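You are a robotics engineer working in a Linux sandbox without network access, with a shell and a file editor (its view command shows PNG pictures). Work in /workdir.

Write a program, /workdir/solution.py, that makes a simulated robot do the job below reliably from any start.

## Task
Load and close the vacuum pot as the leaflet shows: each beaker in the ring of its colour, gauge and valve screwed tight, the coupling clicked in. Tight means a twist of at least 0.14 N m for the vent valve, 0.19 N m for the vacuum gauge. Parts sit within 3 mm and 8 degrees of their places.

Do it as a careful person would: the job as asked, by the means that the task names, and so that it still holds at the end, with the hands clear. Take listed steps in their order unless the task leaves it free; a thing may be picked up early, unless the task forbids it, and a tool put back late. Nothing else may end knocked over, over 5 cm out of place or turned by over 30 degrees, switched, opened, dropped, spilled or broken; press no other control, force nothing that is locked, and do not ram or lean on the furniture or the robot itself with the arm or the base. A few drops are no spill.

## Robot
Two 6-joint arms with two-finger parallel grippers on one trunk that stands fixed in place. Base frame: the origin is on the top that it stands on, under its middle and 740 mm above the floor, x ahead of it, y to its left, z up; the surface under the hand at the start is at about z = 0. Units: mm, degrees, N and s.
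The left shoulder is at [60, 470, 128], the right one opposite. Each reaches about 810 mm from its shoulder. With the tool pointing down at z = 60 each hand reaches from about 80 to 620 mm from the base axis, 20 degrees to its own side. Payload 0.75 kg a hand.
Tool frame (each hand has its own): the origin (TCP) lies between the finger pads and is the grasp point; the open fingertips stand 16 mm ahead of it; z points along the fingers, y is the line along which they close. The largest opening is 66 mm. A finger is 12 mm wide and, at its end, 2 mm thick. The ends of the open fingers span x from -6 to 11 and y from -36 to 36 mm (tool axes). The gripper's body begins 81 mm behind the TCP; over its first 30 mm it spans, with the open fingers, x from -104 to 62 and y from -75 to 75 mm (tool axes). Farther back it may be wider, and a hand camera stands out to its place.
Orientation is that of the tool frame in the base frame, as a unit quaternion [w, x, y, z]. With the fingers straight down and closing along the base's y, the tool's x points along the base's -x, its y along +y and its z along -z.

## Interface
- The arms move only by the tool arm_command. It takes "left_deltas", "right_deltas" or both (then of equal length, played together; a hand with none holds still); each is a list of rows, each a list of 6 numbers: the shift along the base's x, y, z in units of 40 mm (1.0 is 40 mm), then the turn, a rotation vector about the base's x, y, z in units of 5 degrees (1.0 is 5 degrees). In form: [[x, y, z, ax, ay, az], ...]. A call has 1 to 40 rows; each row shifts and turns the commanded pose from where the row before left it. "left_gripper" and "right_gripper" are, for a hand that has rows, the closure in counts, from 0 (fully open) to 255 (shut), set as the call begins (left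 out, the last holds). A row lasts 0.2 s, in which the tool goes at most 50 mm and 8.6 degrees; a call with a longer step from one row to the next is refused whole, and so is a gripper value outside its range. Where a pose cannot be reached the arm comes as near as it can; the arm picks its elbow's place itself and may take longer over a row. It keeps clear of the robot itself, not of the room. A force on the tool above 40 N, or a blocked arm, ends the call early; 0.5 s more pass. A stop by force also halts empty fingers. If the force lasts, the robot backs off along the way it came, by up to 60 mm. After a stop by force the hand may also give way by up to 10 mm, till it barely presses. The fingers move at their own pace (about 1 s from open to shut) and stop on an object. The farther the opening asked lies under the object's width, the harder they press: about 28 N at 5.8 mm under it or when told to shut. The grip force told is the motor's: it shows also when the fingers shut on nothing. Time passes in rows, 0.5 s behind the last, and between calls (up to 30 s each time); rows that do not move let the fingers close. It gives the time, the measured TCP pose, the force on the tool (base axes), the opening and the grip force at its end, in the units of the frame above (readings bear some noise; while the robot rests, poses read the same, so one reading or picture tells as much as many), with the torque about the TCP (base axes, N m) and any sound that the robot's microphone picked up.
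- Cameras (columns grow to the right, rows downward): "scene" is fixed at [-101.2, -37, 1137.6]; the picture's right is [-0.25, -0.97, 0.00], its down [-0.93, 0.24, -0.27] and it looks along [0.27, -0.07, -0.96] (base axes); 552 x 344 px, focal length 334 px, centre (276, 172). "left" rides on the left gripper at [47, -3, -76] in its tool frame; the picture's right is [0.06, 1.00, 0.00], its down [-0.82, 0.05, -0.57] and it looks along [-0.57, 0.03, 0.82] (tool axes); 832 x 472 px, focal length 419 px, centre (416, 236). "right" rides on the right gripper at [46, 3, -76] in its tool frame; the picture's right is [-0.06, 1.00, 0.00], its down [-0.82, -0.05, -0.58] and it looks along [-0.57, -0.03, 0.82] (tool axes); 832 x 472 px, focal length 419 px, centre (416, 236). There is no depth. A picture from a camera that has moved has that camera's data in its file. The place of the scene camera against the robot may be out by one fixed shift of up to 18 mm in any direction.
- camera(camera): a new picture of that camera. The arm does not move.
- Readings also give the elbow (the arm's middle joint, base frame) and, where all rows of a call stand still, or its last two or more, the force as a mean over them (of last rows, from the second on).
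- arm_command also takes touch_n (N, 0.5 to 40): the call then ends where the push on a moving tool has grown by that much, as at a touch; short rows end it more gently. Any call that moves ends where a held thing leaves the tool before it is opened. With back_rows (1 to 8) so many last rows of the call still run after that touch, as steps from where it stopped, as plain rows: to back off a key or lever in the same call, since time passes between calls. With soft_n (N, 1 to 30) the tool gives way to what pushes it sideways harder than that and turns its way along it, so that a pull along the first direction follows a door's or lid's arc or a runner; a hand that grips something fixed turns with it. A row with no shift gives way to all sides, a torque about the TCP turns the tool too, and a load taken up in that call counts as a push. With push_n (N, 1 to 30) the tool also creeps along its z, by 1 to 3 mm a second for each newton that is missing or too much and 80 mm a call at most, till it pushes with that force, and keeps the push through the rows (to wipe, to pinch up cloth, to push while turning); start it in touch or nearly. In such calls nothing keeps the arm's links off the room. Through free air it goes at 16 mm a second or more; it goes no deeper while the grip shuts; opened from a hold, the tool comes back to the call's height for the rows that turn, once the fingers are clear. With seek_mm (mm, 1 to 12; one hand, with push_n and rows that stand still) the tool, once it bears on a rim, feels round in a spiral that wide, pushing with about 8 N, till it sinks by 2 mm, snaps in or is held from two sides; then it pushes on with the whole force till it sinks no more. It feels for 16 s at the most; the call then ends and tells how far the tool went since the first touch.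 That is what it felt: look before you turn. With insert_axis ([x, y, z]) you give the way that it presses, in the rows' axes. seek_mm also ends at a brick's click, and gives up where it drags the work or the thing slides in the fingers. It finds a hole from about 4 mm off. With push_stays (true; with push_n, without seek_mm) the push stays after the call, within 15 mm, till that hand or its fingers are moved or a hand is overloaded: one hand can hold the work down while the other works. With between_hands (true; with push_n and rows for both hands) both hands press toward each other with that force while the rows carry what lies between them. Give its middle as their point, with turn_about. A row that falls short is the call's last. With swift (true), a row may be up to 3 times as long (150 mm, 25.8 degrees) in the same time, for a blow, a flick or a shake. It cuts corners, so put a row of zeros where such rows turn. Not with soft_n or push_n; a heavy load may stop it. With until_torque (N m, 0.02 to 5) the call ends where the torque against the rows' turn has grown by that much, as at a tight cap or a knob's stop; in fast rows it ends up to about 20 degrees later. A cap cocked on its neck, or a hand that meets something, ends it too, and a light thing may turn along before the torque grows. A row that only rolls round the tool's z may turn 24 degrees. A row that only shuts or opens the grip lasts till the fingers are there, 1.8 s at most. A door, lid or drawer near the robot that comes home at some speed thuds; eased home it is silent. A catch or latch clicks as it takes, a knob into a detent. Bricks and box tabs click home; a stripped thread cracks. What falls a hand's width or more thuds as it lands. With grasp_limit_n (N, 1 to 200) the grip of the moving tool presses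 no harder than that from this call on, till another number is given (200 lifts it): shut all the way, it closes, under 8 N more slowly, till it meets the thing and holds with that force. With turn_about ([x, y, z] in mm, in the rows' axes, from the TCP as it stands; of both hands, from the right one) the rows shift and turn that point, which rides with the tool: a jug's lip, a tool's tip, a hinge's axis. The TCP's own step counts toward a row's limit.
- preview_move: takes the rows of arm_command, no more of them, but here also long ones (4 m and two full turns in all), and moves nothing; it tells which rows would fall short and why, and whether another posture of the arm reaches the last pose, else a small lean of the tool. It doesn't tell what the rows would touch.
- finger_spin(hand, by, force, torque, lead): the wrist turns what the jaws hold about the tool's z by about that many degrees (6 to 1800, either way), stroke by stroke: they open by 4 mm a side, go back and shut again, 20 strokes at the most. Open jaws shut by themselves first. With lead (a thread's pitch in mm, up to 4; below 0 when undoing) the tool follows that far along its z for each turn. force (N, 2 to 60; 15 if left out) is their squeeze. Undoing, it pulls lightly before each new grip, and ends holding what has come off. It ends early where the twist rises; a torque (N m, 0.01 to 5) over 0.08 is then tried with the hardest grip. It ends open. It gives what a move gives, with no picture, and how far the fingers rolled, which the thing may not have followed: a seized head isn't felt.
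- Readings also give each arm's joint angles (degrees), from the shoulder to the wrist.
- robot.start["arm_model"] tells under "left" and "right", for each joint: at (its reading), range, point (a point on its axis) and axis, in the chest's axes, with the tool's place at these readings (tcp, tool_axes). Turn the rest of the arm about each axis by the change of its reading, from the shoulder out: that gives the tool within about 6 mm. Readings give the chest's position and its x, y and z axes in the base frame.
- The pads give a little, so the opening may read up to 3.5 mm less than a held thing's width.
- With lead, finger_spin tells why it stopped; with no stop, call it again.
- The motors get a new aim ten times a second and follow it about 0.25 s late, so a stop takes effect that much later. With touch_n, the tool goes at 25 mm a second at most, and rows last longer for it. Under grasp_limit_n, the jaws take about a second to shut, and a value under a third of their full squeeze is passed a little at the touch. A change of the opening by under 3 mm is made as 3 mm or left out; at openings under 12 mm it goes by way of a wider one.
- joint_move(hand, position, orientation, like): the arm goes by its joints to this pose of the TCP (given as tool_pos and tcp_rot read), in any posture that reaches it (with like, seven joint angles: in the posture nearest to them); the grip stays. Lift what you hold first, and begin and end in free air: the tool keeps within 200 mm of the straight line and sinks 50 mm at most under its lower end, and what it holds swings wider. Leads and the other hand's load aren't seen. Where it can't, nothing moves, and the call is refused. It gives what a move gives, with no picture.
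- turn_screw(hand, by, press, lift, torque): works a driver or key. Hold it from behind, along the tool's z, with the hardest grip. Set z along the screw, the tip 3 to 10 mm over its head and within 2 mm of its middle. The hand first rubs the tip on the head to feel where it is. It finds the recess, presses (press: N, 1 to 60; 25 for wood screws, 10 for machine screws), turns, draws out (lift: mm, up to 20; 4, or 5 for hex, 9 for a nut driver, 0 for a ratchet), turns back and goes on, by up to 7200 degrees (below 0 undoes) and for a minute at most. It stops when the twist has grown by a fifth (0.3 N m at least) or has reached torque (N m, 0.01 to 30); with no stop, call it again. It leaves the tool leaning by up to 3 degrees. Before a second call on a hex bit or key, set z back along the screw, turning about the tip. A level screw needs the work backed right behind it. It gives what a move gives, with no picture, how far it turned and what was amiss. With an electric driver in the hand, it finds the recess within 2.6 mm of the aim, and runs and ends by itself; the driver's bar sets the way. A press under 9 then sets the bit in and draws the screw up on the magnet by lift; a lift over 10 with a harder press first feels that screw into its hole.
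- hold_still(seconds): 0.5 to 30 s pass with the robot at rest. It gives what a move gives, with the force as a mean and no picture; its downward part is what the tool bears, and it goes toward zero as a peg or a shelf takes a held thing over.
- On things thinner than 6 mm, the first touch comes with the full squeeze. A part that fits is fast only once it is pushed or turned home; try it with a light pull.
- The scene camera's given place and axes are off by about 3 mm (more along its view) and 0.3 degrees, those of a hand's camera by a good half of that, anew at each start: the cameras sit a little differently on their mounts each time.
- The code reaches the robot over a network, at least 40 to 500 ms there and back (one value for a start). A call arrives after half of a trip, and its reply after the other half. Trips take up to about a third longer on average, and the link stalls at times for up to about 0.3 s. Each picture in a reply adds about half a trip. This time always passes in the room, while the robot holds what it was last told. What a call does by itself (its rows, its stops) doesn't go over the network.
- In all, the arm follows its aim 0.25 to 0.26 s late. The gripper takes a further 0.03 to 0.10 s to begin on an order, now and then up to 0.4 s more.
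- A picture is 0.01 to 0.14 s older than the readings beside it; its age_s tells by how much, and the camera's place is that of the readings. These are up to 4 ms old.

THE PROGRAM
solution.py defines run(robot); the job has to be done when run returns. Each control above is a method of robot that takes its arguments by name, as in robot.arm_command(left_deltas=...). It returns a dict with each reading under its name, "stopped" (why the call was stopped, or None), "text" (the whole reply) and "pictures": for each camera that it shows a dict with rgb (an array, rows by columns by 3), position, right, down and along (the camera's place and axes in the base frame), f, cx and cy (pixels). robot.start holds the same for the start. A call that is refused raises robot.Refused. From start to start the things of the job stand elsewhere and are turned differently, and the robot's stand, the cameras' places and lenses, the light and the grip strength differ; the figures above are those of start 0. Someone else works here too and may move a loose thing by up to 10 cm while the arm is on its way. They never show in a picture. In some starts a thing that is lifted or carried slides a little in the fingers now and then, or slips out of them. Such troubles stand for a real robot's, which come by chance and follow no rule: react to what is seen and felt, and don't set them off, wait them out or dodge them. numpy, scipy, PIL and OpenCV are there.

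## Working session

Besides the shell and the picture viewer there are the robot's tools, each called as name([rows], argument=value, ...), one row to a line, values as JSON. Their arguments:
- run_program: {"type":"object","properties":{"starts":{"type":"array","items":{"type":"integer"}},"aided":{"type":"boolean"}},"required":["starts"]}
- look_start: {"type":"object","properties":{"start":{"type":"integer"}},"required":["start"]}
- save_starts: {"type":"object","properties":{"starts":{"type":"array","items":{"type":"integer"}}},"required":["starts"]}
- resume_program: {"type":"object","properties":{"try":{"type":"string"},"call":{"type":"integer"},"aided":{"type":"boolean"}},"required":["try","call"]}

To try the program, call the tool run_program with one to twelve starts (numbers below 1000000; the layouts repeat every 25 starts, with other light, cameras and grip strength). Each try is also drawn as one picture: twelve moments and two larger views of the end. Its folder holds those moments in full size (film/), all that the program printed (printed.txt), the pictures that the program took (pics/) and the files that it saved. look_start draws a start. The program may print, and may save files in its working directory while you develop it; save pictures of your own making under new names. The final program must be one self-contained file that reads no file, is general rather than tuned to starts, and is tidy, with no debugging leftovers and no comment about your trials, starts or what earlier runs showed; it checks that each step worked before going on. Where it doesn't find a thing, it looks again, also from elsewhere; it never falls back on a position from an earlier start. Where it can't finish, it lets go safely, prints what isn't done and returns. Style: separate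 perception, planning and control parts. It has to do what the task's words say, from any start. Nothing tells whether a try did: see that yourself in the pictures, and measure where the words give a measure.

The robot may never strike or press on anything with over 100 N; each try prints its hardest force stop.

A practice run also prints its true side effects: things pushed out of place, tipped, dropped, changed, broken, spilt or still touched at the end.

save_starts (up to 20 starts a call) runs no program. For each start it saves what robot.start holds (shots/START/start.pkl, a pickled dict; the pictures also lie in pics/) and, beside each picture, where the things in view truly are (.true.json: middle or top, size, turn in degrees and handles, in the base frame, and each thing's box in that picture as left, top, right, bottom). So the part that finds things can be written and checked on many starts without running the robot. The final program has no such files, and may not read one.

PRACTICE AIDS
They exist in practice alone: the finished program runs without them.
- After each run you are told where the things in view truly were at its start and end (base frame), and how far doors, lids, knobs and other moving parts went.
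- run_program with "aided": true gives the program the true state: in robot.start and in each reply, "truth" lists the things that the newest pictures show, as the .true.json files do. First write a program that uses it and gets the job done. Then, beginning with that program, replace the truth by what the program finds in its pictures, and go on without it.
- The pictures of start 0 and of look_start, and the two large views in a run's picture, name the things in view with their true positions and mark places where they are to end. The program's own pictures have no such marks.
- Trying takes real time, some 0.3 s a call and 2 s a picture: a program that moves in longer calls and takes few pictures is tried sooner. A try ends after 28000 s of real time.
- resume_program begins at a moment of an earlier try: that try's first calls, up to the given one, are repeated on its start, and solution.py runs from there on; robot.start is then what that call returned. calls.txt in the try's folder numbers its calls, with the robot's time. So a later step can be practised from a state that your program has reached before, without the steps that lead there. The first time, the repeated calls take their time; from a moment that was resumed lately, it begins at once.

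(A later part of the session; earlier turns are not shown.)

View /workdir/pics/v.png

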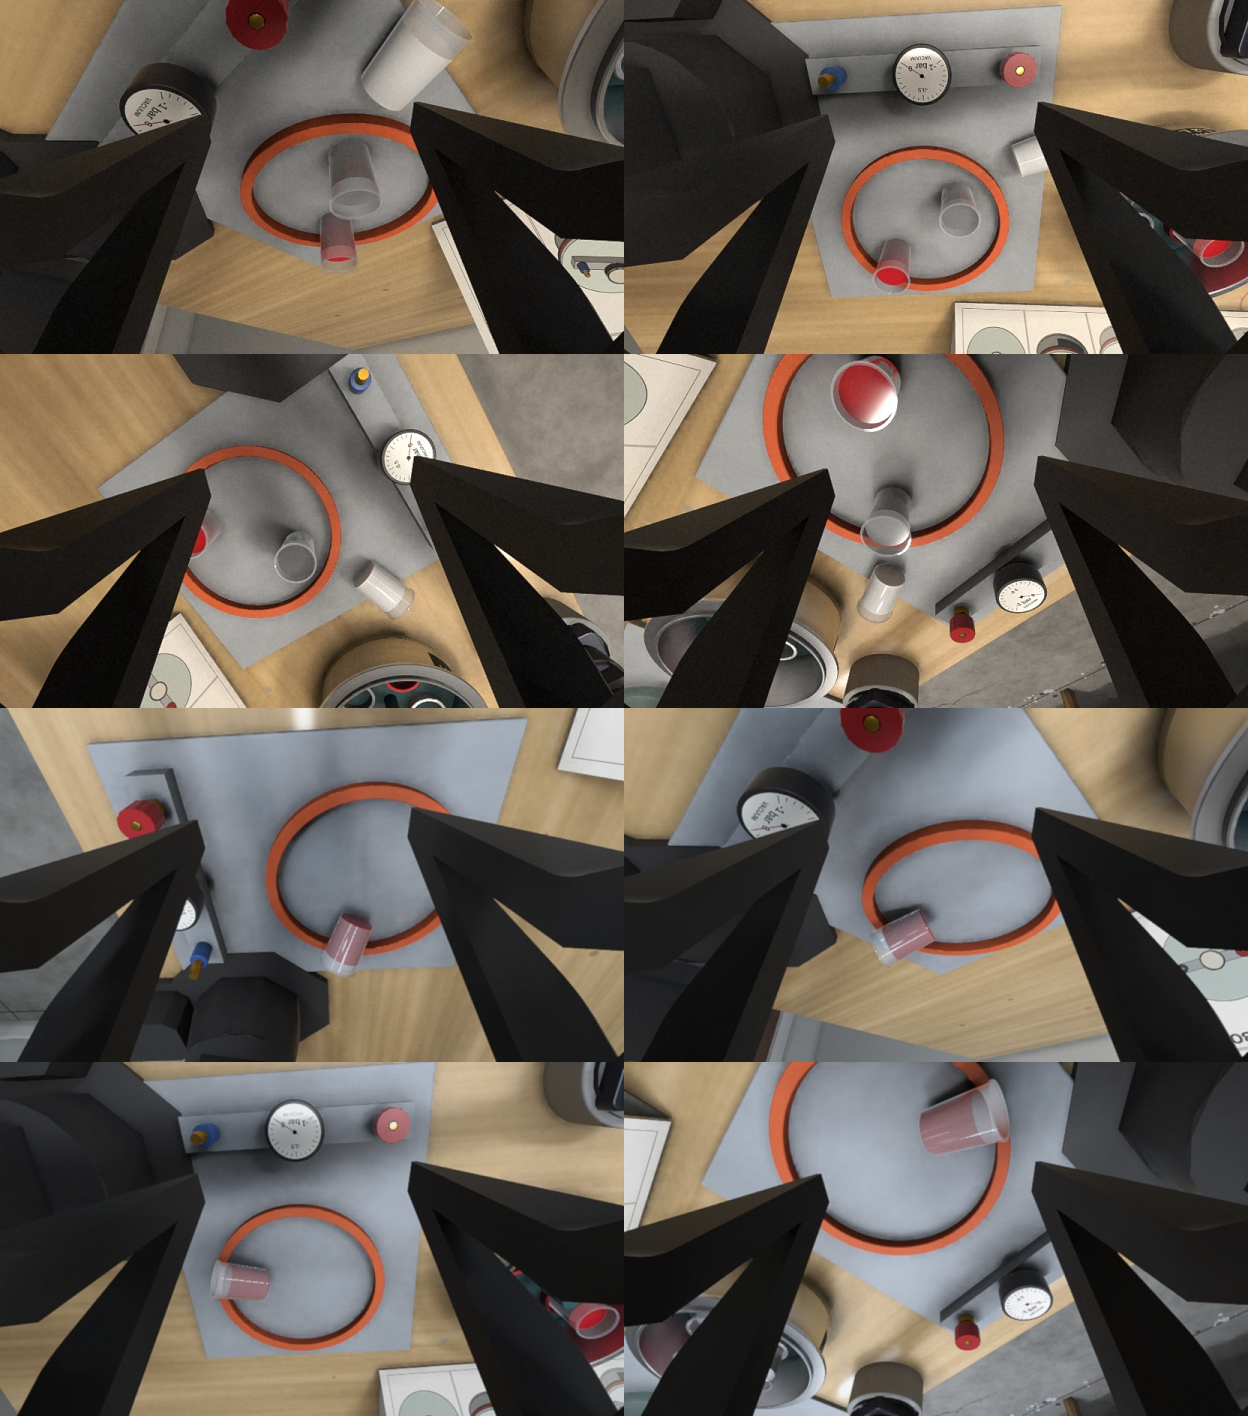

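```bash
cd /workdir; ls; wc -l src/*; cmp solution.py /tmp/final_1.py && echo same; cat src/40_plan.py
```

```text
dev
pics
runs
shots
solution.py
src
start0
   203 src/10_geometry.py
   295 src/20_perception.py
   480 src/25_scene.py
   281 src/30_control.py
   370 src/40_plan.py
   527 src/50_job.py
  2156 total
same


# --------------------------------------------------------------------------------------
# Planning: views, grasps and seats
# --------------------------------------------------------------------------------------

TRAVEL_HEIGHT = 195.0

# Views that cover the right arm's half of the table: target, heading, pitch, distance. The left arm's are mirrored.
SURVEY = [((150, -280, 10), -90, 0, 300), ((170, -280, 10), -40, 15, 280), ((150, -260, 10), 0, -10, 330),
          ((150, -240, 10), 60, -20, 330), ((190, -20, 40), 70, -10, 290), ((190, -20, 40), 120, -5, 260),
          ((120, -240, 10), 135, 0, 300), ((120, -260, 10), 190, -10, 320)]


def view_pose(arm, target, heading, pitch, distance):
    """The tool pose at which the camera looks at a target from a distance."""
    tool = tool_pose([0, 0, 0], heading, pitch)
    camera = tool @ arm.calibration.camera_in_tool()
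    return shifted(tool, target - apply(camera, [0, 0, distance]))


def survey_poses(arm, turned=0.0):
    sign = MIRROR[arm.side]
    views = (view_pose(arm, np.multiply(target, [1, sign, 1]), sign * (heading + turned), pitch, distance)
             for target, heading, pitch, distance in SURVEY)
    return list(filter(arm.reaches, views))


def poses_showing(arm, position, count):
    """Those survey poses, in their order, that have a position nearest to the middle of the picture."""
    def off_centre(tool):
        seen = apply(inverse(tool @ arm.calibration.camera_in_tool()), position)
        return np.arctan2(np.hypot(seen[0] / 1.5, seen[1]), seen[2])

    poses = survey_poses(arm)
    return [poses[index] for index in sorted(np.argsort([off_centre(tool) for tool in poses])[:count])]


def half_middle(side):
    return np.array([150, -250 * MIRROR[side], 0.0])


def rest_pose(side):
    return tool_pose([230, -330 * MIRROR[side], 250], 30 * MIRROR[side])


def watch_pose(side, place):
    """From where a free hand looks on, clear of the other hand at work over a place."""
    return tool_pose([place[0] - 15, place[1] - 220 * MIRROR[side], 145], 86 * MIRROR[side], 30)


def finger_room(tool, opening, neighbours):
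    """How near the open fingers come to other things."""
    fingers = apply(tool, [[0, sign * (opening / 2 + 6), 0] for sign in (1, -1)])[:, :2]
    return min((np.linalg.norm(fingers - other.position[:2], axis=1).min() - other.shape.radius
                for other in neighbours), default=np.inf)


def hand_room(tool, things):
    """How near the gripper's body and the roots of its fingers come to other things."""
    body, roots = grid([-104, -60, -20, 20, 62], [-75, -37, 0, 37, 75], -81), grid([-26, 28], [-45, 45], -50)
    points = apply(tool, np.vstack([body, roots]))
    return min(np.maximum(np.linalg.norm((points - thing.position)[:, :2], axis=1) - thing.shape.radius,
                          points[:, 2] - thing.position[2] - thing.shape.height).min() for thing in things)


class SeatSearch:
    """Where to try a part next: `aim` is an offset (x, y, turn) from where the cameras show its seat.

    `play` is how far off the part still enters; an axis that is given none is not searched.
    """

    def __init__(self, play):
        self.scale = np.array([1 / size if size else 0 for size in play])
        self.spots = grid(*(size * steps_within(3.3, 0.28) if size else 0 for size in play))
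        self.chances = np.exp(-1.5 * np.linalg.norm(self.spots * self.scale, axis=1))
        self.aim = np.zeros(3)
        self.swerves = [np.zeros(3)]

    def _near(self, offset):
        return np.linalg.norm((self.spots - offset) * self.scale, axis=1) < 1

    def missed(self, landing):
        """Go on to the likeliest spot that is left, less what the arm tends to swerve on its way down."""
        self.swerves.append((landing - self.aim) * (self.scale > 0))
        self.chances[self._near(landing)] *= 0.2
        best = max(self.spots, key=lambda spot: self.chances[self._near(spot)].sum())
        self.aim = best - np.mean(self.swerves, axis=0)


class Part:
    """A thing, how it is gripped and where the leaflet wants it: at `seat` in the frame of the thing `base`.

    The TCP grips `grip_height` over the part's foot and `grip_radius` from its axis, where it is `width` wide.
    On its way down the part is lined up at `clearance` over the seat; at `depth` over it the foot passes a narrow
    mouth, and from there it goes `free_depth` deep without force. The part is `engaged` once it stays there by
    itself, `fastened` once it is tight or has clicked, and `placed` once it has been seen to sit right.
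    """

    grip_height = width = opening = weight = 0.0
    release_opening, grip_radius = None, 0.0
    grip_force = FIRM
    clearance = depth = foot_radius = 0.0
    free_depth, least_insertion, greatest_swing = 5.0, 2.2, 12.0
    play = (1.0, 1.0, 0.0)
    watched = False
    slack = last_slack = (0.7, 2.0, 0.7, 8.0)
    unsteady = in_grip(0.8, 0.8, 1.5, 2.0)
    sagging = in_grip(1.2, 0.2, 1.5, 0.5)

    def __init__(self, thing, base, seat):
        self.thing, self.base, self.seat = thing, base, pose(seat)
        self.arm = self.heading = self.released_at = None
        self.search = SeatSearch(self.play)
        self.engaged = self.fastened = self.placed = False

    def target(self, lift=0.0):
        return shifted(self.base.pose @ self.seat, [0, 0, lift])

    def deviation(self):
        """Its shift against its seat, its tilt and, if that matters, its turn."""
        offset = inverse(self.target()) @ self.thing.pose
        return offset[:3, 3], tilt_of(offset), yaw_of(offset) * self.thing.shape.keyed

    def landing(self):
        """Where it has come down, in the terms of its seat search."""
        shift, _, yaw = self.deviation()
        return np.r_[shift[:2], yaw]

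    def insertion(self):
        """How far the middle of its foot is past the mouth."""
        return self.depth - self.deviation()[0][2]

    def has_entered(self):
        """Whether its foot is past the mouth all round."""
        return self.insertion() - self.foot_radius * np.radians(self.deviation()[1]) > self.least_insertion

    def is_seated(self, tolerance):
        shift, tilt, yaw = self.deviation()
        return self.has_entered() and np.linalg.norm(shift) < tolerance and np.hypot(tilt, yaw) < 6.5

    def hangs_askew(self):
        """Whether it has swung farther in the fingers than the hand can make up for."""
        return tilt_of(self.thing.place) > self.greatest_swing

    def grip_point(self):
        return apply(self.thing.pose, [0, 0, self.grip_height])

    def gripped(self):
        """Its place against the tool, once the closing pads have drawn it to their middle."""
        place = inverse(self.arm.tool) @ self.thing.pose
        across = apply(place, [0, 0, self.grip_height])[1]
        return shifted(place, [0, 0.7 * (np.copysign(self.grip_radius, across) - across), 0])

    def grasps(self, neighbours):
        """Tool poses for gripping the part, the best first."""
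        side = self.arm.side
        tools = [tool_pose(self.grip_point(), azimuth(side, self.thing.position) + turned * MIRROR[side])
                 for turned in (0, -20, 20, -40, 40, -60, 60, -80, 80)]
        return sorted(tools, key=lambda tool: -min(finger_room(tool, self.opening, neighbours), 15))

    def seat_azimuth(self):
        return azimuth(self.arm.side, self.target()[:3, 3])

    def headings(self):
        """Headings for the hand that puts a round part down, the best first."""
        return [self.seat_azimuth()]

    def holding_pose(self, lift, drop=0.0):
        """The tool pose from which sinking by `drop` brings the held part to `lift` over its seat."""
        x, y, yaw = self.search.aim
        place = self.target(lift) @ pose([x, y, 0], about_z(yaw))
        if not self.thing.shape.keyed:
            place = place @ pose([0, 0, 0], about_z(self.heading - heading_of(place @ inverse(self.thing.place))))
        return self.arm.above(place @ inverse(self.thing.place), drop)


class Carrier(Part):
    """Its mouth is the top of the pot's rib."""

    grip_height, width, opening, weight = 46.0, 15.0, 40.0, 0.1
    clearance, depth, foot_radius = 80.0, 37.3, 75.0
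    play = (0.0, 0.0, 1.1)
    watched = True
    slack = last_slack = (0.6, 2.0, 0.8, 0.5)

    def landing(self):
        """Only the notch is narrow, and a shift moves that as a turn does."""
        _, shift, yaw = super().landing()
        return np.array([0, 0, yaw + np.degrees(shift / self.foot_radius)])

    def grasps(self, neighbours):
        """The post is gripped so that the hand looks away from its shoulder once the notch is at the rib."""
        heading = self.seat_azimuth() + yaw_of(self.thing.pose) - yaw_of(self.target())
        return [tool_pose(self.grip_point(), heading + turned * MIRROR[self.arm.side])
                for turned in (20, 0, 45, -45, 90, -90)]


class Beaker(Part):
    grip_height, width, opening, release_opening, grip_force, weight = 48.0, 36.5, 54.0, 48.0, 15.0, 0.05
    clearance, depth, foot_radius = 72.0, 12.0, 16.6
    slack, last_slack = (0.8, 2.0, 1.0, 8.0), (0.5, 3.0, 1.5, 8.0)

    def grasps(self, neighbours):
        if np.linalg.norm(self.deviation()[0]) < 30:
            return [tool_pose(self.grip_point(), heading) for heading in self.headings()]
        return super().grasps(neighbours)

    def headings(self):
        """The fingers close across the line to the carrier's post, where they have most room."""
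        outward = bearing(self.target()[:3, 3] - self.base.position)
        return sorted((outward, outward + 180), key=lambda heading: abs(wrap(heading - self.seat_azimuth())))


class Ring(Part):
    grip_height, grip_radius, width, opening, release_opening, weight = 21.0, 86.7, 8.8, 30.0, 20.0, 0.06
    clearance, depth, foot_radius, least_insertion = 30.0, 5.0, 82.0, 1.3
    play = (1.5, 1.5, 0.0)
    watched = True
    unsteady = in_grip(1.0, 0.8, 3.0, 4.0)

    def grasps(self, neighbours):
        """By its wall, on the side away from the robot."""
        quarter = 90 * MIRROR[self.arm.side]
        return [tool_pose(self.grip_point() + self.grip_radius * direction(heading - quarter), heading)
                for heading in self.headings()]

    def headings(self):
        return [heading * MIRROR[self.arm.side] for heading in (90, 60, 30, 0)]


class Lid(Part):
    grip_height, width, opening, weight = 44.0, 21.9, 44.0, 0.4
    clearance, depth, foot_radius, least_insertion = 30.0, 6.0, 76.0, 1.8
    play = (2.0, 2.0, 0.0)
    watched = True
    slack = last_slack = (0.7, 2.0, 0.7, 1.0)

    def grasps(self, neighbours):
        return [tool_pose(self.grip_point(), yaw_of(self.thing.pose) + 90 * MIRROR[self.arm.side])]


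class Fitting(Part):
    """It goes into a port of the lid."""

    free_depth, greatest_swing = 4.0, 45.0
    play = (0.9, 0.9, 0.0)
    slack, last_slack = (0.8, 2.0, 1.2, 8.0), (0.45, 3.0, 2.2, 12.0)
    unsteady = in_grip(0.4, 0.5, 1.2, 0.1)
    sagging = in_grip(0.2, 0.1, 0.5, 0.1)

    def __init__(self, thing, lid, port):
        super().__init__(thing, lid, [0, port, LID.height - self.depth])


class Threaded(Fitting):
    """It is screwed in by TURN degrees, in strokes that make use of the wrist's range."""

    PITCH, TURN, STROKE = 1.5, 1440.0, 320.0
    depth = 10.0
    running_force = tight = 0.0

    def __init__(self, thing, lid, port):
        super().__init__(thing, lid, port)
        self.turned, self.twists = 0.0, []

    def has_slid(self):
        """Whether it sits too far off in the fingers to be turned by them."""
        if self.thing.holder is None:
            return False
        return np.linalg.norm(self.grip_point() - self.arm.tool[:3, 3]) > 4 or tilt_of(self.thing.place) > 4

    def tightness(self):
        """The last twists felt, beyond the friction of the first ones, as a multiple of what counts as tight."""
        if len(self.twists) < 2:
            return 0.0
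        friction = np.median(self.twists[:5]) if len(self.twists) > 4 else 0.15
        return (np.mean(self.twists[-2:]) - min(friction, 0.15)) / self.tight

    def stroke_start(self):
        """The heading from which the wrist can turn a whole stroke."""
        return self.seat_azimuth() + self.STROKE / 2

    def regrip_pose(self):
        """Round the fitting as it stands, at the height that its turns so far have brought it to."""
        point = self.target(self.grip_height + self.PITCH * max(self.TURN - self.turned, 0) / 360)[:3, 3]
        return tool_pose([*self.grip_point()[:2], point[2]], self.stroke_start())

    def headings(self):
        """Looking across the lid's bar, the camera sees the ports on both sides of the fingers."""
        return [yaw_of(self.base.pose) + 180, self.stroke_start()]


class Gauge(Threaded):
    grip_height, width, opening, release_opening, weight = 37.0, 44.7, 66.0, 57.0, 0.08
    running_force, tight = 6.0, 0.19


class Valve(Threaded):
    grip_height, width, opening, release_opening, weight = 38.0, 24.5, 44.0, 36.0, 0.04
    running_force, tight = 11.0, 0.14


class Coupling(Fitting):
    """It is carried by its sleeve, and pushed home by fingers that close on its barb and bear on the sleeve."""

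    BARB_HEIGHT, BARB_WIDTH = 53.0, 8.5
    grip_height, width, opening, release_opening, weight = 32.5, 16.5, 32.0, 25.0, 0.03
    depth = 14.0

    def regrip_pose(self):
        return tool_pose([*self.target()[:2, 3], self.thing.position[2] + self.BARB_HEIGHT], self.seat_azimuth())

    def grasps(self, neighbours):
        """Close to the shoulder the hand has to lean outwards and grip with the near edge of its pads."""
        outward = azimuth(self.arm.side, self.thing.position)
        return [tool_pose(self.grip_point() + offset * direction(outward), outward - 7 * MIRROR[self.arm.side], -15)
                for offset in np.arange(3, 12, 1.0)]

    def headings(self):
        return [self.seat_azimuth() + turned * MIRROR[self.arm.side] for turned in (10, -10)]


class Fallen(Part):
    """A fitting that has toppled. Gripped with the hand leaning one way and put down with it leaning the other, it
    comes a quarter turn nearer to upright. Where there is no room for that, it is first just moved."""

    TAKING_PITCH, STEEPEST_PITCH = -30.0, 66.0
    slack = (2.0, 1.0, 1.0, 8.0)
    unsteady = in_grip(0.8, 0.5, 2.0, 1.0)
    sagging = Fitting.sagging

    def __init__(self, fitting, obstacles):
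        super().__init__(fitting.thing, fitting.base, [0, 0, 0])
        self.arm, self.obstacles = fitting.arm, obstacles
        self.width, self.weight = fitting.width, fitting.weight
        self.opening = min(fitting.width + 18, FULL_OPENING)

    def grasp_at(self, heading, pitch):
        """The pads take the widest section, as deeply as the ground lets their tips."""
        drop = self.thing.shape.rest() - 2.5 - 6 * np.sin(np.radians(abs(pitch)))
        depth = max(16 - drop / np.cos(np.radians(pitch)), 0)
        return tool_pose(self.thing.position, heading, pitch) @ pose([-2.5, 0, -depth])

    def grasps(self, neighbours):
        if self.thing.shape.keyed:
            headings = [yaw_of(self.thing.pose), yaw_of(self.thing.pose) + 180]
        else:
            headings = azimuth(self.arm.side, self.thing.position) + np.array([0, 40, -40, 80, -80, 120, -120, 160])
        turning = [(heading, self.TAKING_PITCH) for heading in (headings[:1] if self.thing.shape.keyed else headings)]
        moving = [(heading, pitch) for pitch in (0, -15, 15, 30, -30) for heading in headings]
        tools = (self.grasp_at(*way) for way in turning + moving)
        return [tool for tool in tools if hand_room(tool, self.obstacles) > 6
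                and self.arm.reaches(tool) and self.arm.reaches(shifted(tool, [0, 0, 100]))]

    def gripped(self):
        """One that stands on its head has no front, so it is given the hand's."""
        if self.thing.shape.keyed:
            return super().gripped()
        return super().gripped() @ pose([0, 0, 0], about_z(heading_of(self.arm.tool) - yaw_of(self.thing.pose)))

    def setting(self):
        """How far it can be turned as it is held, and the tool pose that sets it down so on a free spot."""
        shape = self.thing.shape
        for turned, heading in itertools.product((min(shape.tilt, 90), 0), (180, 150, 120, 90)):
            spot = half_middle(self.arm.side) + [60, 0, BOARD_TOP + shape.rest(turned)]
            tool = pose(spot, about_z(heading * MIRROR[self.arm.side]) @ about_y(-turned)) @ inverse(self.thing.place)
            if -tool[2, 2] > np.cos(np.radians(self.STEEPEST_PITCH)) and self.arm.reaches(tool):
                return turned, tool
        raise Setback(f"the {self.thing.name} cannot be set down")
```

```bash
cd /workdir; cat src/50_job.py
```

```text
# --------------------------------------------------------------------------------------
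# The job
# --------------------------------------------------------------------------------------

class Job:
    """The leaflet's steps, each one checked by eye and done again if need be."""

    ATTEMPTS = 10
    ENTRY_TRIES = 8
    STANDING_DRIFTS = (variances(0.3, 0, 0, 0.2), variances(3, 0, 0, 0.8))
    HELD_DRIFTS = (in_grip(0.15, 0.05, 0.2, 0.2), in_grip(1.5, 0.3, 2, 1), in_grip(5, 0.5, 6, 4))

    def __init__(self, robot):
        self.arms = {side: Arm(robot, side) for side in SIDES}
        self.pot = Thing("pot", POT, 0.0)
        self.carrier = Thing("carrier", CARRIER, BOARD_TOP)
        self.lid = Thing("lid", LID, BOARD_TOP)
        self.ring = Thing("sealing ring", RING, BOARD_TOP)
        self.beakers = [Thing(f"{colour} beaker", RED_BEAKER if colour == "red" else PLAIN_BEAKER, BOARD_TOP)
                        for colour, _ in SEATS]
        self.parts = [Carrier(self.carrier, self.pot, [0, 0, 8.3]),
                      *(Beaker(beaker, self.carrier, [*seat, 4.0]) for beaker, (_, seat) in zip(self.beakers, SEATS)),
                      Ring(self.ring, self.pot, [0, 0, 69.0]),
                      Lid(self.lid, self.pot, [0, 0, 68.0]),
                      Gauge(Thing("vacuum gauge", GAUGE, BOARD_TOP + 7), self.lid, 0.0),
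                      Valve(Thing("vent valve", VALVE, BOARD_TOP + 7), self.lid, PORT_SPACING),
                      Coupling(Thing("hose coupling", COUPLING, BOARD_TOP + 3), self.lid, -PORT_SPACING)]
        self.scene = Scene([arm.calibration for arm in self.arms.values()],
                           [self.pot] + [part.thing for part in self.parts])

    # Looking

    def tour(self, arm, poses):
        """Pictures from each of the poses."""
        pictures = []
        for tool in poses:
            arm.travel(tool, TRAVEL_HEIGHT - 40, 45)
            pictures.append(arm.snap())
        return pictures

    def rest(self, arm):
        if not arm.is_at(rest_pose(arm.side), (20, 20, 10, 10)):
            arm.travel(rest_pose(arm.side), TRAVEL_HEIGHT, 45)

    def other(self, arm):
        return self.arms["left" if arm.side == "right" else "right"]

    def nearer_arm(self, thing):
        return self.arms["left" if thing.position[1] > 0 else "right"]

    def survey(self):
        """Calibrate each arm on a large thing and find all things; looks round again while something is missing."""
        pictures = {side: [] for side in SIDES}
        anchors = {"left": self.carrier, "right": self.ring}
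        calibrated = set()
        for turned in (0, 15, -15):
            for side, arm in self.arms.items():
                pictures[side] = self.tour(arm, survey_poses(arm, turned))
                self.rest(arm)
                if side not in calibrated:
                    anchors[side].place = pose(half_middle(side) + [0, 0, BOARD_TOP])
                    if self.scene.calibrate(anchors[side], pictures[side]):
                        calibrated.add(side)
                        self.scene.put(anchors[side], anchors[side].place, STANDING)
                        self.scene.discover(anchors[side], pictures[side][-4:], 5)
            if len(calibrated) == len(SIDES):
                self.discover_all(pictures)
                if self.take_stock(pictures["left"] + pictures["right"]):
                    return
        raise Setback("not found: " + ", ".join(thing.name for thing in self.scene.things if not thing.known))

    def discover_all(self, pictures):
        """Search each half of the table, first for the things with most to show."""
        for thing in sorted(self.scene.things, key=lambda thing: thing.shape is PLAIN_BEAKER):
            for side in SIDES if thing is self.lid else SIDES[::-1]:
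                if not thing.known:
                    middle = half_middle(side) * [1, thing is not self.pot, 0] + [0, 0, thing.foot_z]
                    self.scene.put(thing, pose(middle), STANDING)
                    thing.known = self.scene.discover(thing, pictures[side], SEARCH_REACH)

    def take_stock(self, pictures):
        """Refine all places together and settle what looks alike; returns whether everything is known."""
        self.scene.reconcile(pictures, 3)
        for thing in self.scene.things:
            if thing.known and thing.shape.keyed:
                self.scene.orient(thing, pictures)
        self.scene.reconcile(pictures, 1)
        return all(thing.known for thing in self.scene.things) and self.tell_white_from_grey(pictures)

    def tell_white_from_grey(self, pictures):
        white, grey = (beaker for beaker in self.beakers if beaker.shape is PLAIN_BEAKER)
        tones = np.array([[self.scene.tone(beaker, RESIN, picture, BRIGHTNESS) for beaker in (white, grey)]
                          for picture in pictures])
        gaps = np.diff(tones[np.isfinite(tones).all(axis=1)])
        if len(gaps) and np.median(gaps) > 0:
            places = white.place, grey.place
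            self.scene.put(white, places[1], STANDING)
            self.scene.put(grey, places[0], STANDING)
        return len(gaps) > 0

    def find_again(self, thing):
        """Look round for a thing that has left its place, then farther afield. The pot is known by what covers it."""
        landmarks = [thing]
        if thing is self.pot and self.ring in self.seated:
            landmarks = [self.ring, *(other for other in self.seated if other.base is self.lid),
                         self.lid if self.lid in self.seated else thing]
        before, near = upright(thing.pose, thing.position[2]), self.nearer_arm(thing)
        if any(other.holder is near for other in self.scene.things):
            near = self.other(near)
        for arm, turned in ((near, 0), (near, 15), (self.other(near), 15)):
            if any(other.holder is arm for other in self.scene.things):
                break
            self.rest(self.other(arm))
            arm.grip(FULL_OPENING)
            pictures = self.tour(arm, survey_poses(arm, turned))
            afield = turned and thing is not self.pot
            around = at_height(pose(half_middle(arm.side)), before[2, 3]) if afield else before
            if (self.scene.recognise(thing, landmarks, pictures, around, SEARCH_REACH + 50 if turned else 130)
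                    and self.scene.track(landmarks, landmarks[0].best_views(pictures), self.STANDING_DRIFTS)):
                return
        thing.place, thing.known = before, False
        raise Setback(f"the {thing.name} is nowhere to be seen")

    def look(self, arms, *things):
        """Bring the places of the things up to date and return those that showed.

        It is a setback if a thing does not show, unless it is seated on something that does.
        """
        pictures, shown = [arm.snap() for arm in arms], []
        for thing in things:
            members = thing.stack if thing in self.seated else [thing]
            found = self.scene.track(members, pictures, self.HELD_DRIFTS if thing.holder else self.STANDING_DRIFTS)
            if not found:
                members[-1].known = thing.holder is not None
                raise Setback(f"the {thing.name} is not where it was")
            shown += found
        return shown

    @property
    def seated(self):
        return [self.pot] + [part.thing for part in self.parts if part.engaged and not part.thing.holder]

    # Picking up and letting go

    def grasp_for(self, part):
        """The best grasp that the arm can take, as a pose against the part's position."""
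        neighbours = [thing for thing in self.scene.things
                      if thing.known and thing is not part.thing and thing.shape.radius < 30]
        for tool in part.grasps(neighbours):
            if part.arm.is_free(tool):
                return shifted(tool, -part.thing.position)
        raise Setback(f"the {part.thing.name} is out of reach")

    def pick(self, part):
        """Come down on a part, looking all the way, grip it and lift it."""
        arm, thing = part.arm, part.thing

        def over(height):
            return arm.raised(shifted(grasp, thing.position), height)

        arm.take_aim()
        arm.grip(FULL_OPENING)
        if not part.grasps([]):
            raise Setback(f"there is no room to grip the {thing.name}")
        grasp = shifted(part.grasps([])[0], 15 * direction(azimuth(arm.side, thing.position)) - thing.position)
        arm.travel(over(100), TRAVEL_HEIGHT)
        self.look([arm], thing)
        arm.grip(part.opening)
        grasp = self.grasp_for(part)
        arm.move(over(45))
        self.look([arm], thing)
        arm.settle(over(45), (1.5, 4, 1, 2))
        arm.move(shifted(grasp, thing.position), 15)
        self.look([arm], thing)
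        arm.settle(shifted(grasp, thing.position), (0.7, 1.0, 0.8, 2), tries=6)
        self.take(part, part.grip_force)
        arm.load, arm.clicked = part.weight, False
        if np.hypot(*(thing.position - self.pot.position)[:2]) > POT.radius:
            arm.picked_at = arm.tool
        part.search = SeatSearch(part.play)
        self.scene.loosen(thing, part.sagging)
        arm.move(arm.raised(arm.tool, 30), 8)

    def take(self, part, force, width=None):
        """Close the fingers on a part."""
        arm, width = part.arm, width or part.width
        for _ in range(3):
            arm.grip(0, force)
            if arm.opening < width + 1.5:
                break
        if abs(arm.opening - width) > 3.5:
            opening = arm.opening
            arm.grip(part.opening)
            raise Setback(f"the fingers stopped at {opening} mm, which is not the {part.thing.name}")
        self.scene.put(part.thing, part.gripped(), part.unsteady, arm)

    def let_go(self, part, spread):
        """Open the fingers; the part may settle by `spread`, and what it rests on may have been jostled."""
        arm, to_base = part.arm, inverse(part.base.pose)
        arm.load, part.released_at = 0.0, to_base @ arm.tool
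        self.scene.put(part.thing, to_base @ part.thing.pose, spread, base=part.base)
        self.scene.loosen(part.base, variances(0.5, 0, 0, 0.4))
        arm.grip(part.release_opening or part.opening)

    def stand_up(self, fitting):
        """Turn a toppled fitting towards upright, put it down and see how it stands."""
        thing = fitting.thing
        arm = fitting.arm = thing.holder or self.nearer_arm(thing)
        part = Fallen(fitting, [other for other in self.scene.things if other.known and other is not thing])
        self.rest(self.other(arm))
        if thing.holder is None:
            self.pick(part)
        goal = part.setting()[1]
        arm.travel(tool_pose([*goal[:2, 3], 100], heading_of(goal)), 100, 25)
        self.look([arm], thing)
        turned, goal = part.setting()
        arm.move(arm.raised(goal, 40), 25)
        arm.move(arm.above(goal, 5), 12)
        arm.settle(arm.above(goal, 5), part.slack, thing.place[:3, 3])
        arm.sink(arm.tool[2, 3] - goal[2, 3] + 0.3)
        self.let_go(part, STANDING)
        if turned == thing.shape.tilt:
            thing.shape, thing.place = thing.postures[0], thing.place @ thing.shape.tipping
        thing.known = False
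        arm.move(arm.raised(arm.tool, 70), 15)
        self.find_again(thing)

    # Bringing a part to its seat

    def carrying_height(self, part):
        """The TCP's height at which the held part clears what stands in and on the pot."""
        top = max(thing.position[2] + thing.shape.height for thing in self.seated)
        droop = part.thing.shape.radius * np.sin(np.radians(tilt_of(part.thing.pose)))
        return top + 22 + droop + (part.arm.tool[2, 3] - part.thing.position[2])

    def choose_heading(self, part):
        for part.heading in part.headings():
            if part.arm.reaches(part.holding_pose(part.depth + 5)):
                return
        raise Setback(f"the place for the {part.thing.name} is out of reach")

    def line_up(self, part, arms, lift, drop=0.0):
        """Hold the part, as the cameras see it, so that sinking by `drop` brings it to `lift` over its seat."""
        arm, thing = part.arm, part.thing
        if not arm.is_near(part.holding_pose(lift, drop)):
            height = self.carrying_height(part)
            arm.travel(arm.lifted(part.holding_pose(lift, drop), height), height, 25)
            self.look(arms, thing, part.base)
        if not arm.is_at(part.holding_pose(lift, drop), (3, 3, 2, 8), thing.place[:3, 3]):
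            arm.move(part.holding_pose(lift, drop), 12)
        for _ in range(6):
            self.look(arms, thing, part.base)
            if part.hangs_askew():
                raise Setback(f"the {thing.name} hangs askew in the fingers")
            if arm.is_at(part.holding_pose(lift, drop), np.multiply(part.slack, 1.4), thing.place[:3, 3]):
                return
            arm.settle(part.holding_pose(lift, drop), part.slack, thing.place[:3, 3], tries=16)

    def enter(self, part, arms):
        """Bring a part's foot past the mouth of its seat, feeling round the place that the cameras show."""
        arm = part.arm
        self.choose_heading(part)
        if part.clearance:
            self.line_up(part, arms, part.clearance)
        for _ in range(self.ENTRY_TRIES):
            self.line_up(part, arms, part.depth, 7.0)
            arm.sink(-4.0 - part.insertion())
            arm.settle(part.holding_pose(part.depth, -part.insertion()), part.last_slack, part.thing.place[:3, 3])
            arm.sink(part.free_depth - part.insertion())
            landing = part.landing()
            if self.goes_in(part, arms):
                return
            part.search.missed(landing)
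            arm.back_off(7.0 + part.insertion())
        raise Setback(f"the {part.thing.name} does not enter its place")

    def goes_in(self, part, arms):
        """Whether a part that has been let down on its mouth has entered; a fitting that rubs gets a light push."""
        if part.insertion() < 1.0:
            return False
        for _ in range(3):
            if isinstance(part, Fitting) and part.insertion() < part.free_depth - 1.0:
                part.arm.press(5.0)
        self.look(arms, part.thing)
        return part.has_entered()

    def set_down(self, part, arms):
        """Lower a part that has entered the rest of the way, and let it go on its seat."""
        arm, thing = part.arm, part.thing
        if part.depth - part.insertion() > 10:
            arm.move(part.holding_pose(0, 8), 6, free=False)
            self.look(arms, thing)
        if part.depth - part.insertion() > 3:
            arm.settle(part.holding_pose(0, 4), part.slack, thing.place[:3, 3], 4)
        arm.sink(part.depth - part.insertion() + 0.5)
        if not part.is_seated(4.0):
            raise Setback(f"the {thing.name} is caught above its seat")
        part.engaged = True
        self.let_go(part, variances(1.0, 1.5, 0.8, 1.0))

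    def inspect(self, part, arms):
        """Draw back and see whether the part sits where it should; a loose one that does not is to be picked again."""
        arm, thing = part.arm, part.thing
        released = part.base.pose @ part.released_at
        view = arm.lifted(released, part.target()[2, 3] + part.grip_height + 35)
        if arm.is_near(released):
            arm.move(view, 12)
        else:
            arm.travel(view, TRAVEL_HEIGHT)
        arm.grip(FULL_OPENING)
        thing.known = thing in self.look(arms, thing) or part.fastened
        if not (thing.known and part.is_seated(4.0 if part.fastened else 2.5)):
            part.engaged = part.fastened
            raise Setback(f"the {thing.name} does not sit right")
        self.scene.put(thing, upright(thing.place, part.seat[2, 3]), variances(0.5, 0.15, 0.05, 0.4), base=part.base)
        part.placed = True

    # Fastening

    def regrip(self, part):
        """Bring the open fingers round a fitting that stands in its port."""
        arm = part.arm
        if not arm.is_at(part.regrip_pose(), (3, 4, 2, 8)):
            arm.grip(part.release_opening)
            arm.travel(part.regrip_pose(), TRAVEL_HEIGHT, 12)
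        self.look([arm], part.thing)
        arm.settle(part.regrip_pose(), (0.6, 2.0, 0.8, 8))

    def screw_in(self, part):
        """Turn stroke by stroke until the fitting is tight; one that has slid in the fingers is first gripped anew."""
        for _ in range(12):
            if part.thing.holder is None:
                self.regrip(part)
            if not part.has_slid():
                self.stroke(part)
            part.engaged = True
            self.let_go(part, variances(0.7, 1.0, 0.5, 0.1))
            if part.fastened:
                return
            part.arm.roll(-part.STROKE / 2 - part.arm.rolled)
        raise Setback(f"the {part.thing.name} does not come tight")

    def stroke(self, part):
        """Run a fitting in with a light grip, which spares the lid, or near its seat tighten it with a firm one."""
        arm = part.arm
        angle = part.STROKE / 2 - arm.rolled
        last = part.turned + angle > part.TURN - 60
        self.take(part, FIRM if last else part.running_force)
        arm.press(4.0)
        if last:
            self.tighten(part)
            return
        arm.roll(angle, part.PITCH * angle / 360)
        if not part.turned:
            self.check_thread(part, angle)
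        part.turned += angle

    def check_thread(self, part, angle):
        """The first stroke must have drawn the fitting in; if not, it is undone before the fingers let go."""
        self.scene.loosen(part.thing, part.unsteady)
        self.look([part.arm], part.thing)
        if part.insertion() < part.free_depth - 1.0:
            part.engaged = False
            part.arm.roll(-angle - 10)
            self.take(part, FIRM)
            raise Setback(f"the thread of the {part.thing.name} does not take")

    def tighten(self, part):
        """Turn on in small steps until the twist has grown well over what counts as tight."""
        arm = part.arm
        free = max(part.TURN - part.turned - 60, 0)
        if free:
            arm.roll(free, part.PITCH * free / 360)
        part.turned += free
        while not part.fastened and arm.rolled < part.STROKE / 2 + 5:
            step = 2.0 if part.tightness() > 0.4 else 4.0
            arm.roll(step, part.PITCH * step / 360)
            part.turned += step
            part.twists.append(arm.twist)
            part.fastened = part.tightness() >= 1.45

    def click_in(self, part):
        """Push the coupling in until it stands firm, take a better hold and push on until it clicks."""
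        arm = part.arm

        def push(forces, depth=np.inf):
            for force in forces:
                if not arm.clicked and part.insertion() < depth:
                    arm.press(force)

        for _ in range(3):
            if not part.engaged:
                push((8, 10, 12, 14, 17, 20), part.depth - 3.5)
                self.look([arm], part.thing)
                part.engaged = arm.clicked or part.insertion() > 7.0
        if not part.engaged:
            raise Setback(f"the {part.thing.name} sticks in the mouth of its port")
        if part.thing.holder:
            self.let_go(part, variances(0.7, 1.0, 1.5, 0.1))
        if not arm.clicked:
            self.regrip(part)
            self.take(part, FIRM, part.BARB_WIDTH)
            push((10, 14, 18, 22, 24, 26, 28, 30, 32, 34, 36))
            self.let_go(part, variances(0.7, 1.5, 1.0, 0.1))
        if not arm.clicked:
            raise Setback(f"the {part.thing.name} does not click")
        part.fastened = True
        self.scene.put(part.thing, part.seat, variances(0.7, 0.4, 1.0, 0.1), base=part.base)

    # The steps

    def attempt(self, part):
        """Go on with a part from where it stands; the other hand's camera looks on if the part is a large one."""
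        for thing in (self.pot, part.thing):
            if not thing.known:
                self.find_again(thing)
        for _ in range(5):
            if part.thing.toppled:
                self.stand_up(part)
        if part.thing.toppled:
            raise Setback(f"the {part.thing.name} does not stay upright")
        part.arm = part.arm or self.nearer_arm(part.thing)
        arms, other = [part.arm], self.other(part.arm)
        if part.watched:
            arms.append(other)
            other.grip(FULL_OPENING)
            other.travel(watch_pose(other.side, part.target()[:3, 3]), TRAVEL_HEIGHT)
        else:
            self.rest(other)
        if not part.engaged:
            if part.thing.holder is None:
                self.pick(part)
            self.enter(part, arms)
        if isinstance(part, Threaded) and not part.fastened:
            self.screw_in(part)
        elif isinstance(part, Coupling) and not part.fastened:
            self.click_in(part)
        elif not part.engaged:
            self.set_down(part, arms)
        self.inspect(part, arms)

    def recover(self, part):
        """After a setback: notice what has left the fingers and get the hand clear."""
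        arm = part.arm
        if part.thing.holder:
            arm.relax()
        if part.thing.holder and part.engaged:
            self.let_go(part, variances(0.7, 2.5, 1.0, 0.1))
        if part.thing.holder and arm.opening < 4:
            self.let_go(part, STANDING)
            part.thing.known = False
        if part.thing.holder:
            self.scene.loosen(part.thing, self.HELD_DRIFTS[1])
            part.search = SeatSearch(part.play)
        if arm and arm.tool[2, 3] < TRAVEL_HEIGHT - 30:
            arm.back_off(12)

    def start_afresh(self, part):
        """Put a part back, so that it and the pot are looked for again with free hands."""
        self.put_back(part)
        part.thing.known = self.pot.known = False
        part.arm.move(part.arm.raised(part.arm.tool, 70), 15)

    def fit(self, part):
        for number in range(self.ATTEMPTS):
            try:
                return self.attempt(part)
            except Setback as setback:
                print(f"Setback: {setback}.")
            with contextlib.suppress(Setback):
                self.recover(part)
                if part.thing.holder and not isinstance(part, Fitting) and (part.hangs_askew() or number % 3 == 2):
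                    self.start_afresh(part)
        raise Setback(f"the {part.thing.name} could not be fitted")

    def put_back(self, part):
        """Set a part that is still in the hand down where it came from, unless it stands in its port."""
        arm = part.arm
        with contextlib.suppress(Setback):
            if not part.engaged:
                above = arm.above(arm.picked_at, 8)
                arm.travel(above, self.carrying_height(part), 20)
                arm.settle(above, part.slack)
                arm.sink(10)
        self.let_go(part, STANDING)

    def withdraw(self):
        """Leave both hands empty and clear of the work."""
        for part in self.parts:
            with contextlib.suppress(Setback):
                if part.thing.holder:
                    self.put_back(part)
        for arm in sorted(self.arms.values(), key=lambda arm: abs(arm.tool[1, 3]), reverse=True):
            with contextlib.suppress(Setback):
                self.rest(arm)

    def verify(self):
        """A last look at the closed pot: whatever no longer sits in its place does not count as done."""
        arm = self.arms["right"]
        self.rest(self.other(arm))
        pictures = self.tour(arm, poses_showing(arm, self.lid.position, 2))
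        for part in self.parts:
            if self.lid in part.thing.stack:
                self.scene.track(part.thing.stack, pictures, self.STANDING_DRIFTS)
        for part in self.parts:
            part.placed = part.is_seated(4.0)
        if not all(part.placed for part in self.parts):
            raise Setback("something has come out of place")

    def run(self):
        self.survey()
        for part in self.parts:
            self.fit(part)
        self.verify()


def run(robot):
    job = Job(robot)
    try:
        job.run()
        print("The vacuum pot is loaded and closed.")
    except (Setback, ArithmeticError, ValueError, cv2.error) as failure:
        print(f"Giving up: {failure}. Not done:", ", ".join(part.thing.name for part in job.parts if not part.placed))
    finally:
        job.withdraw()
```

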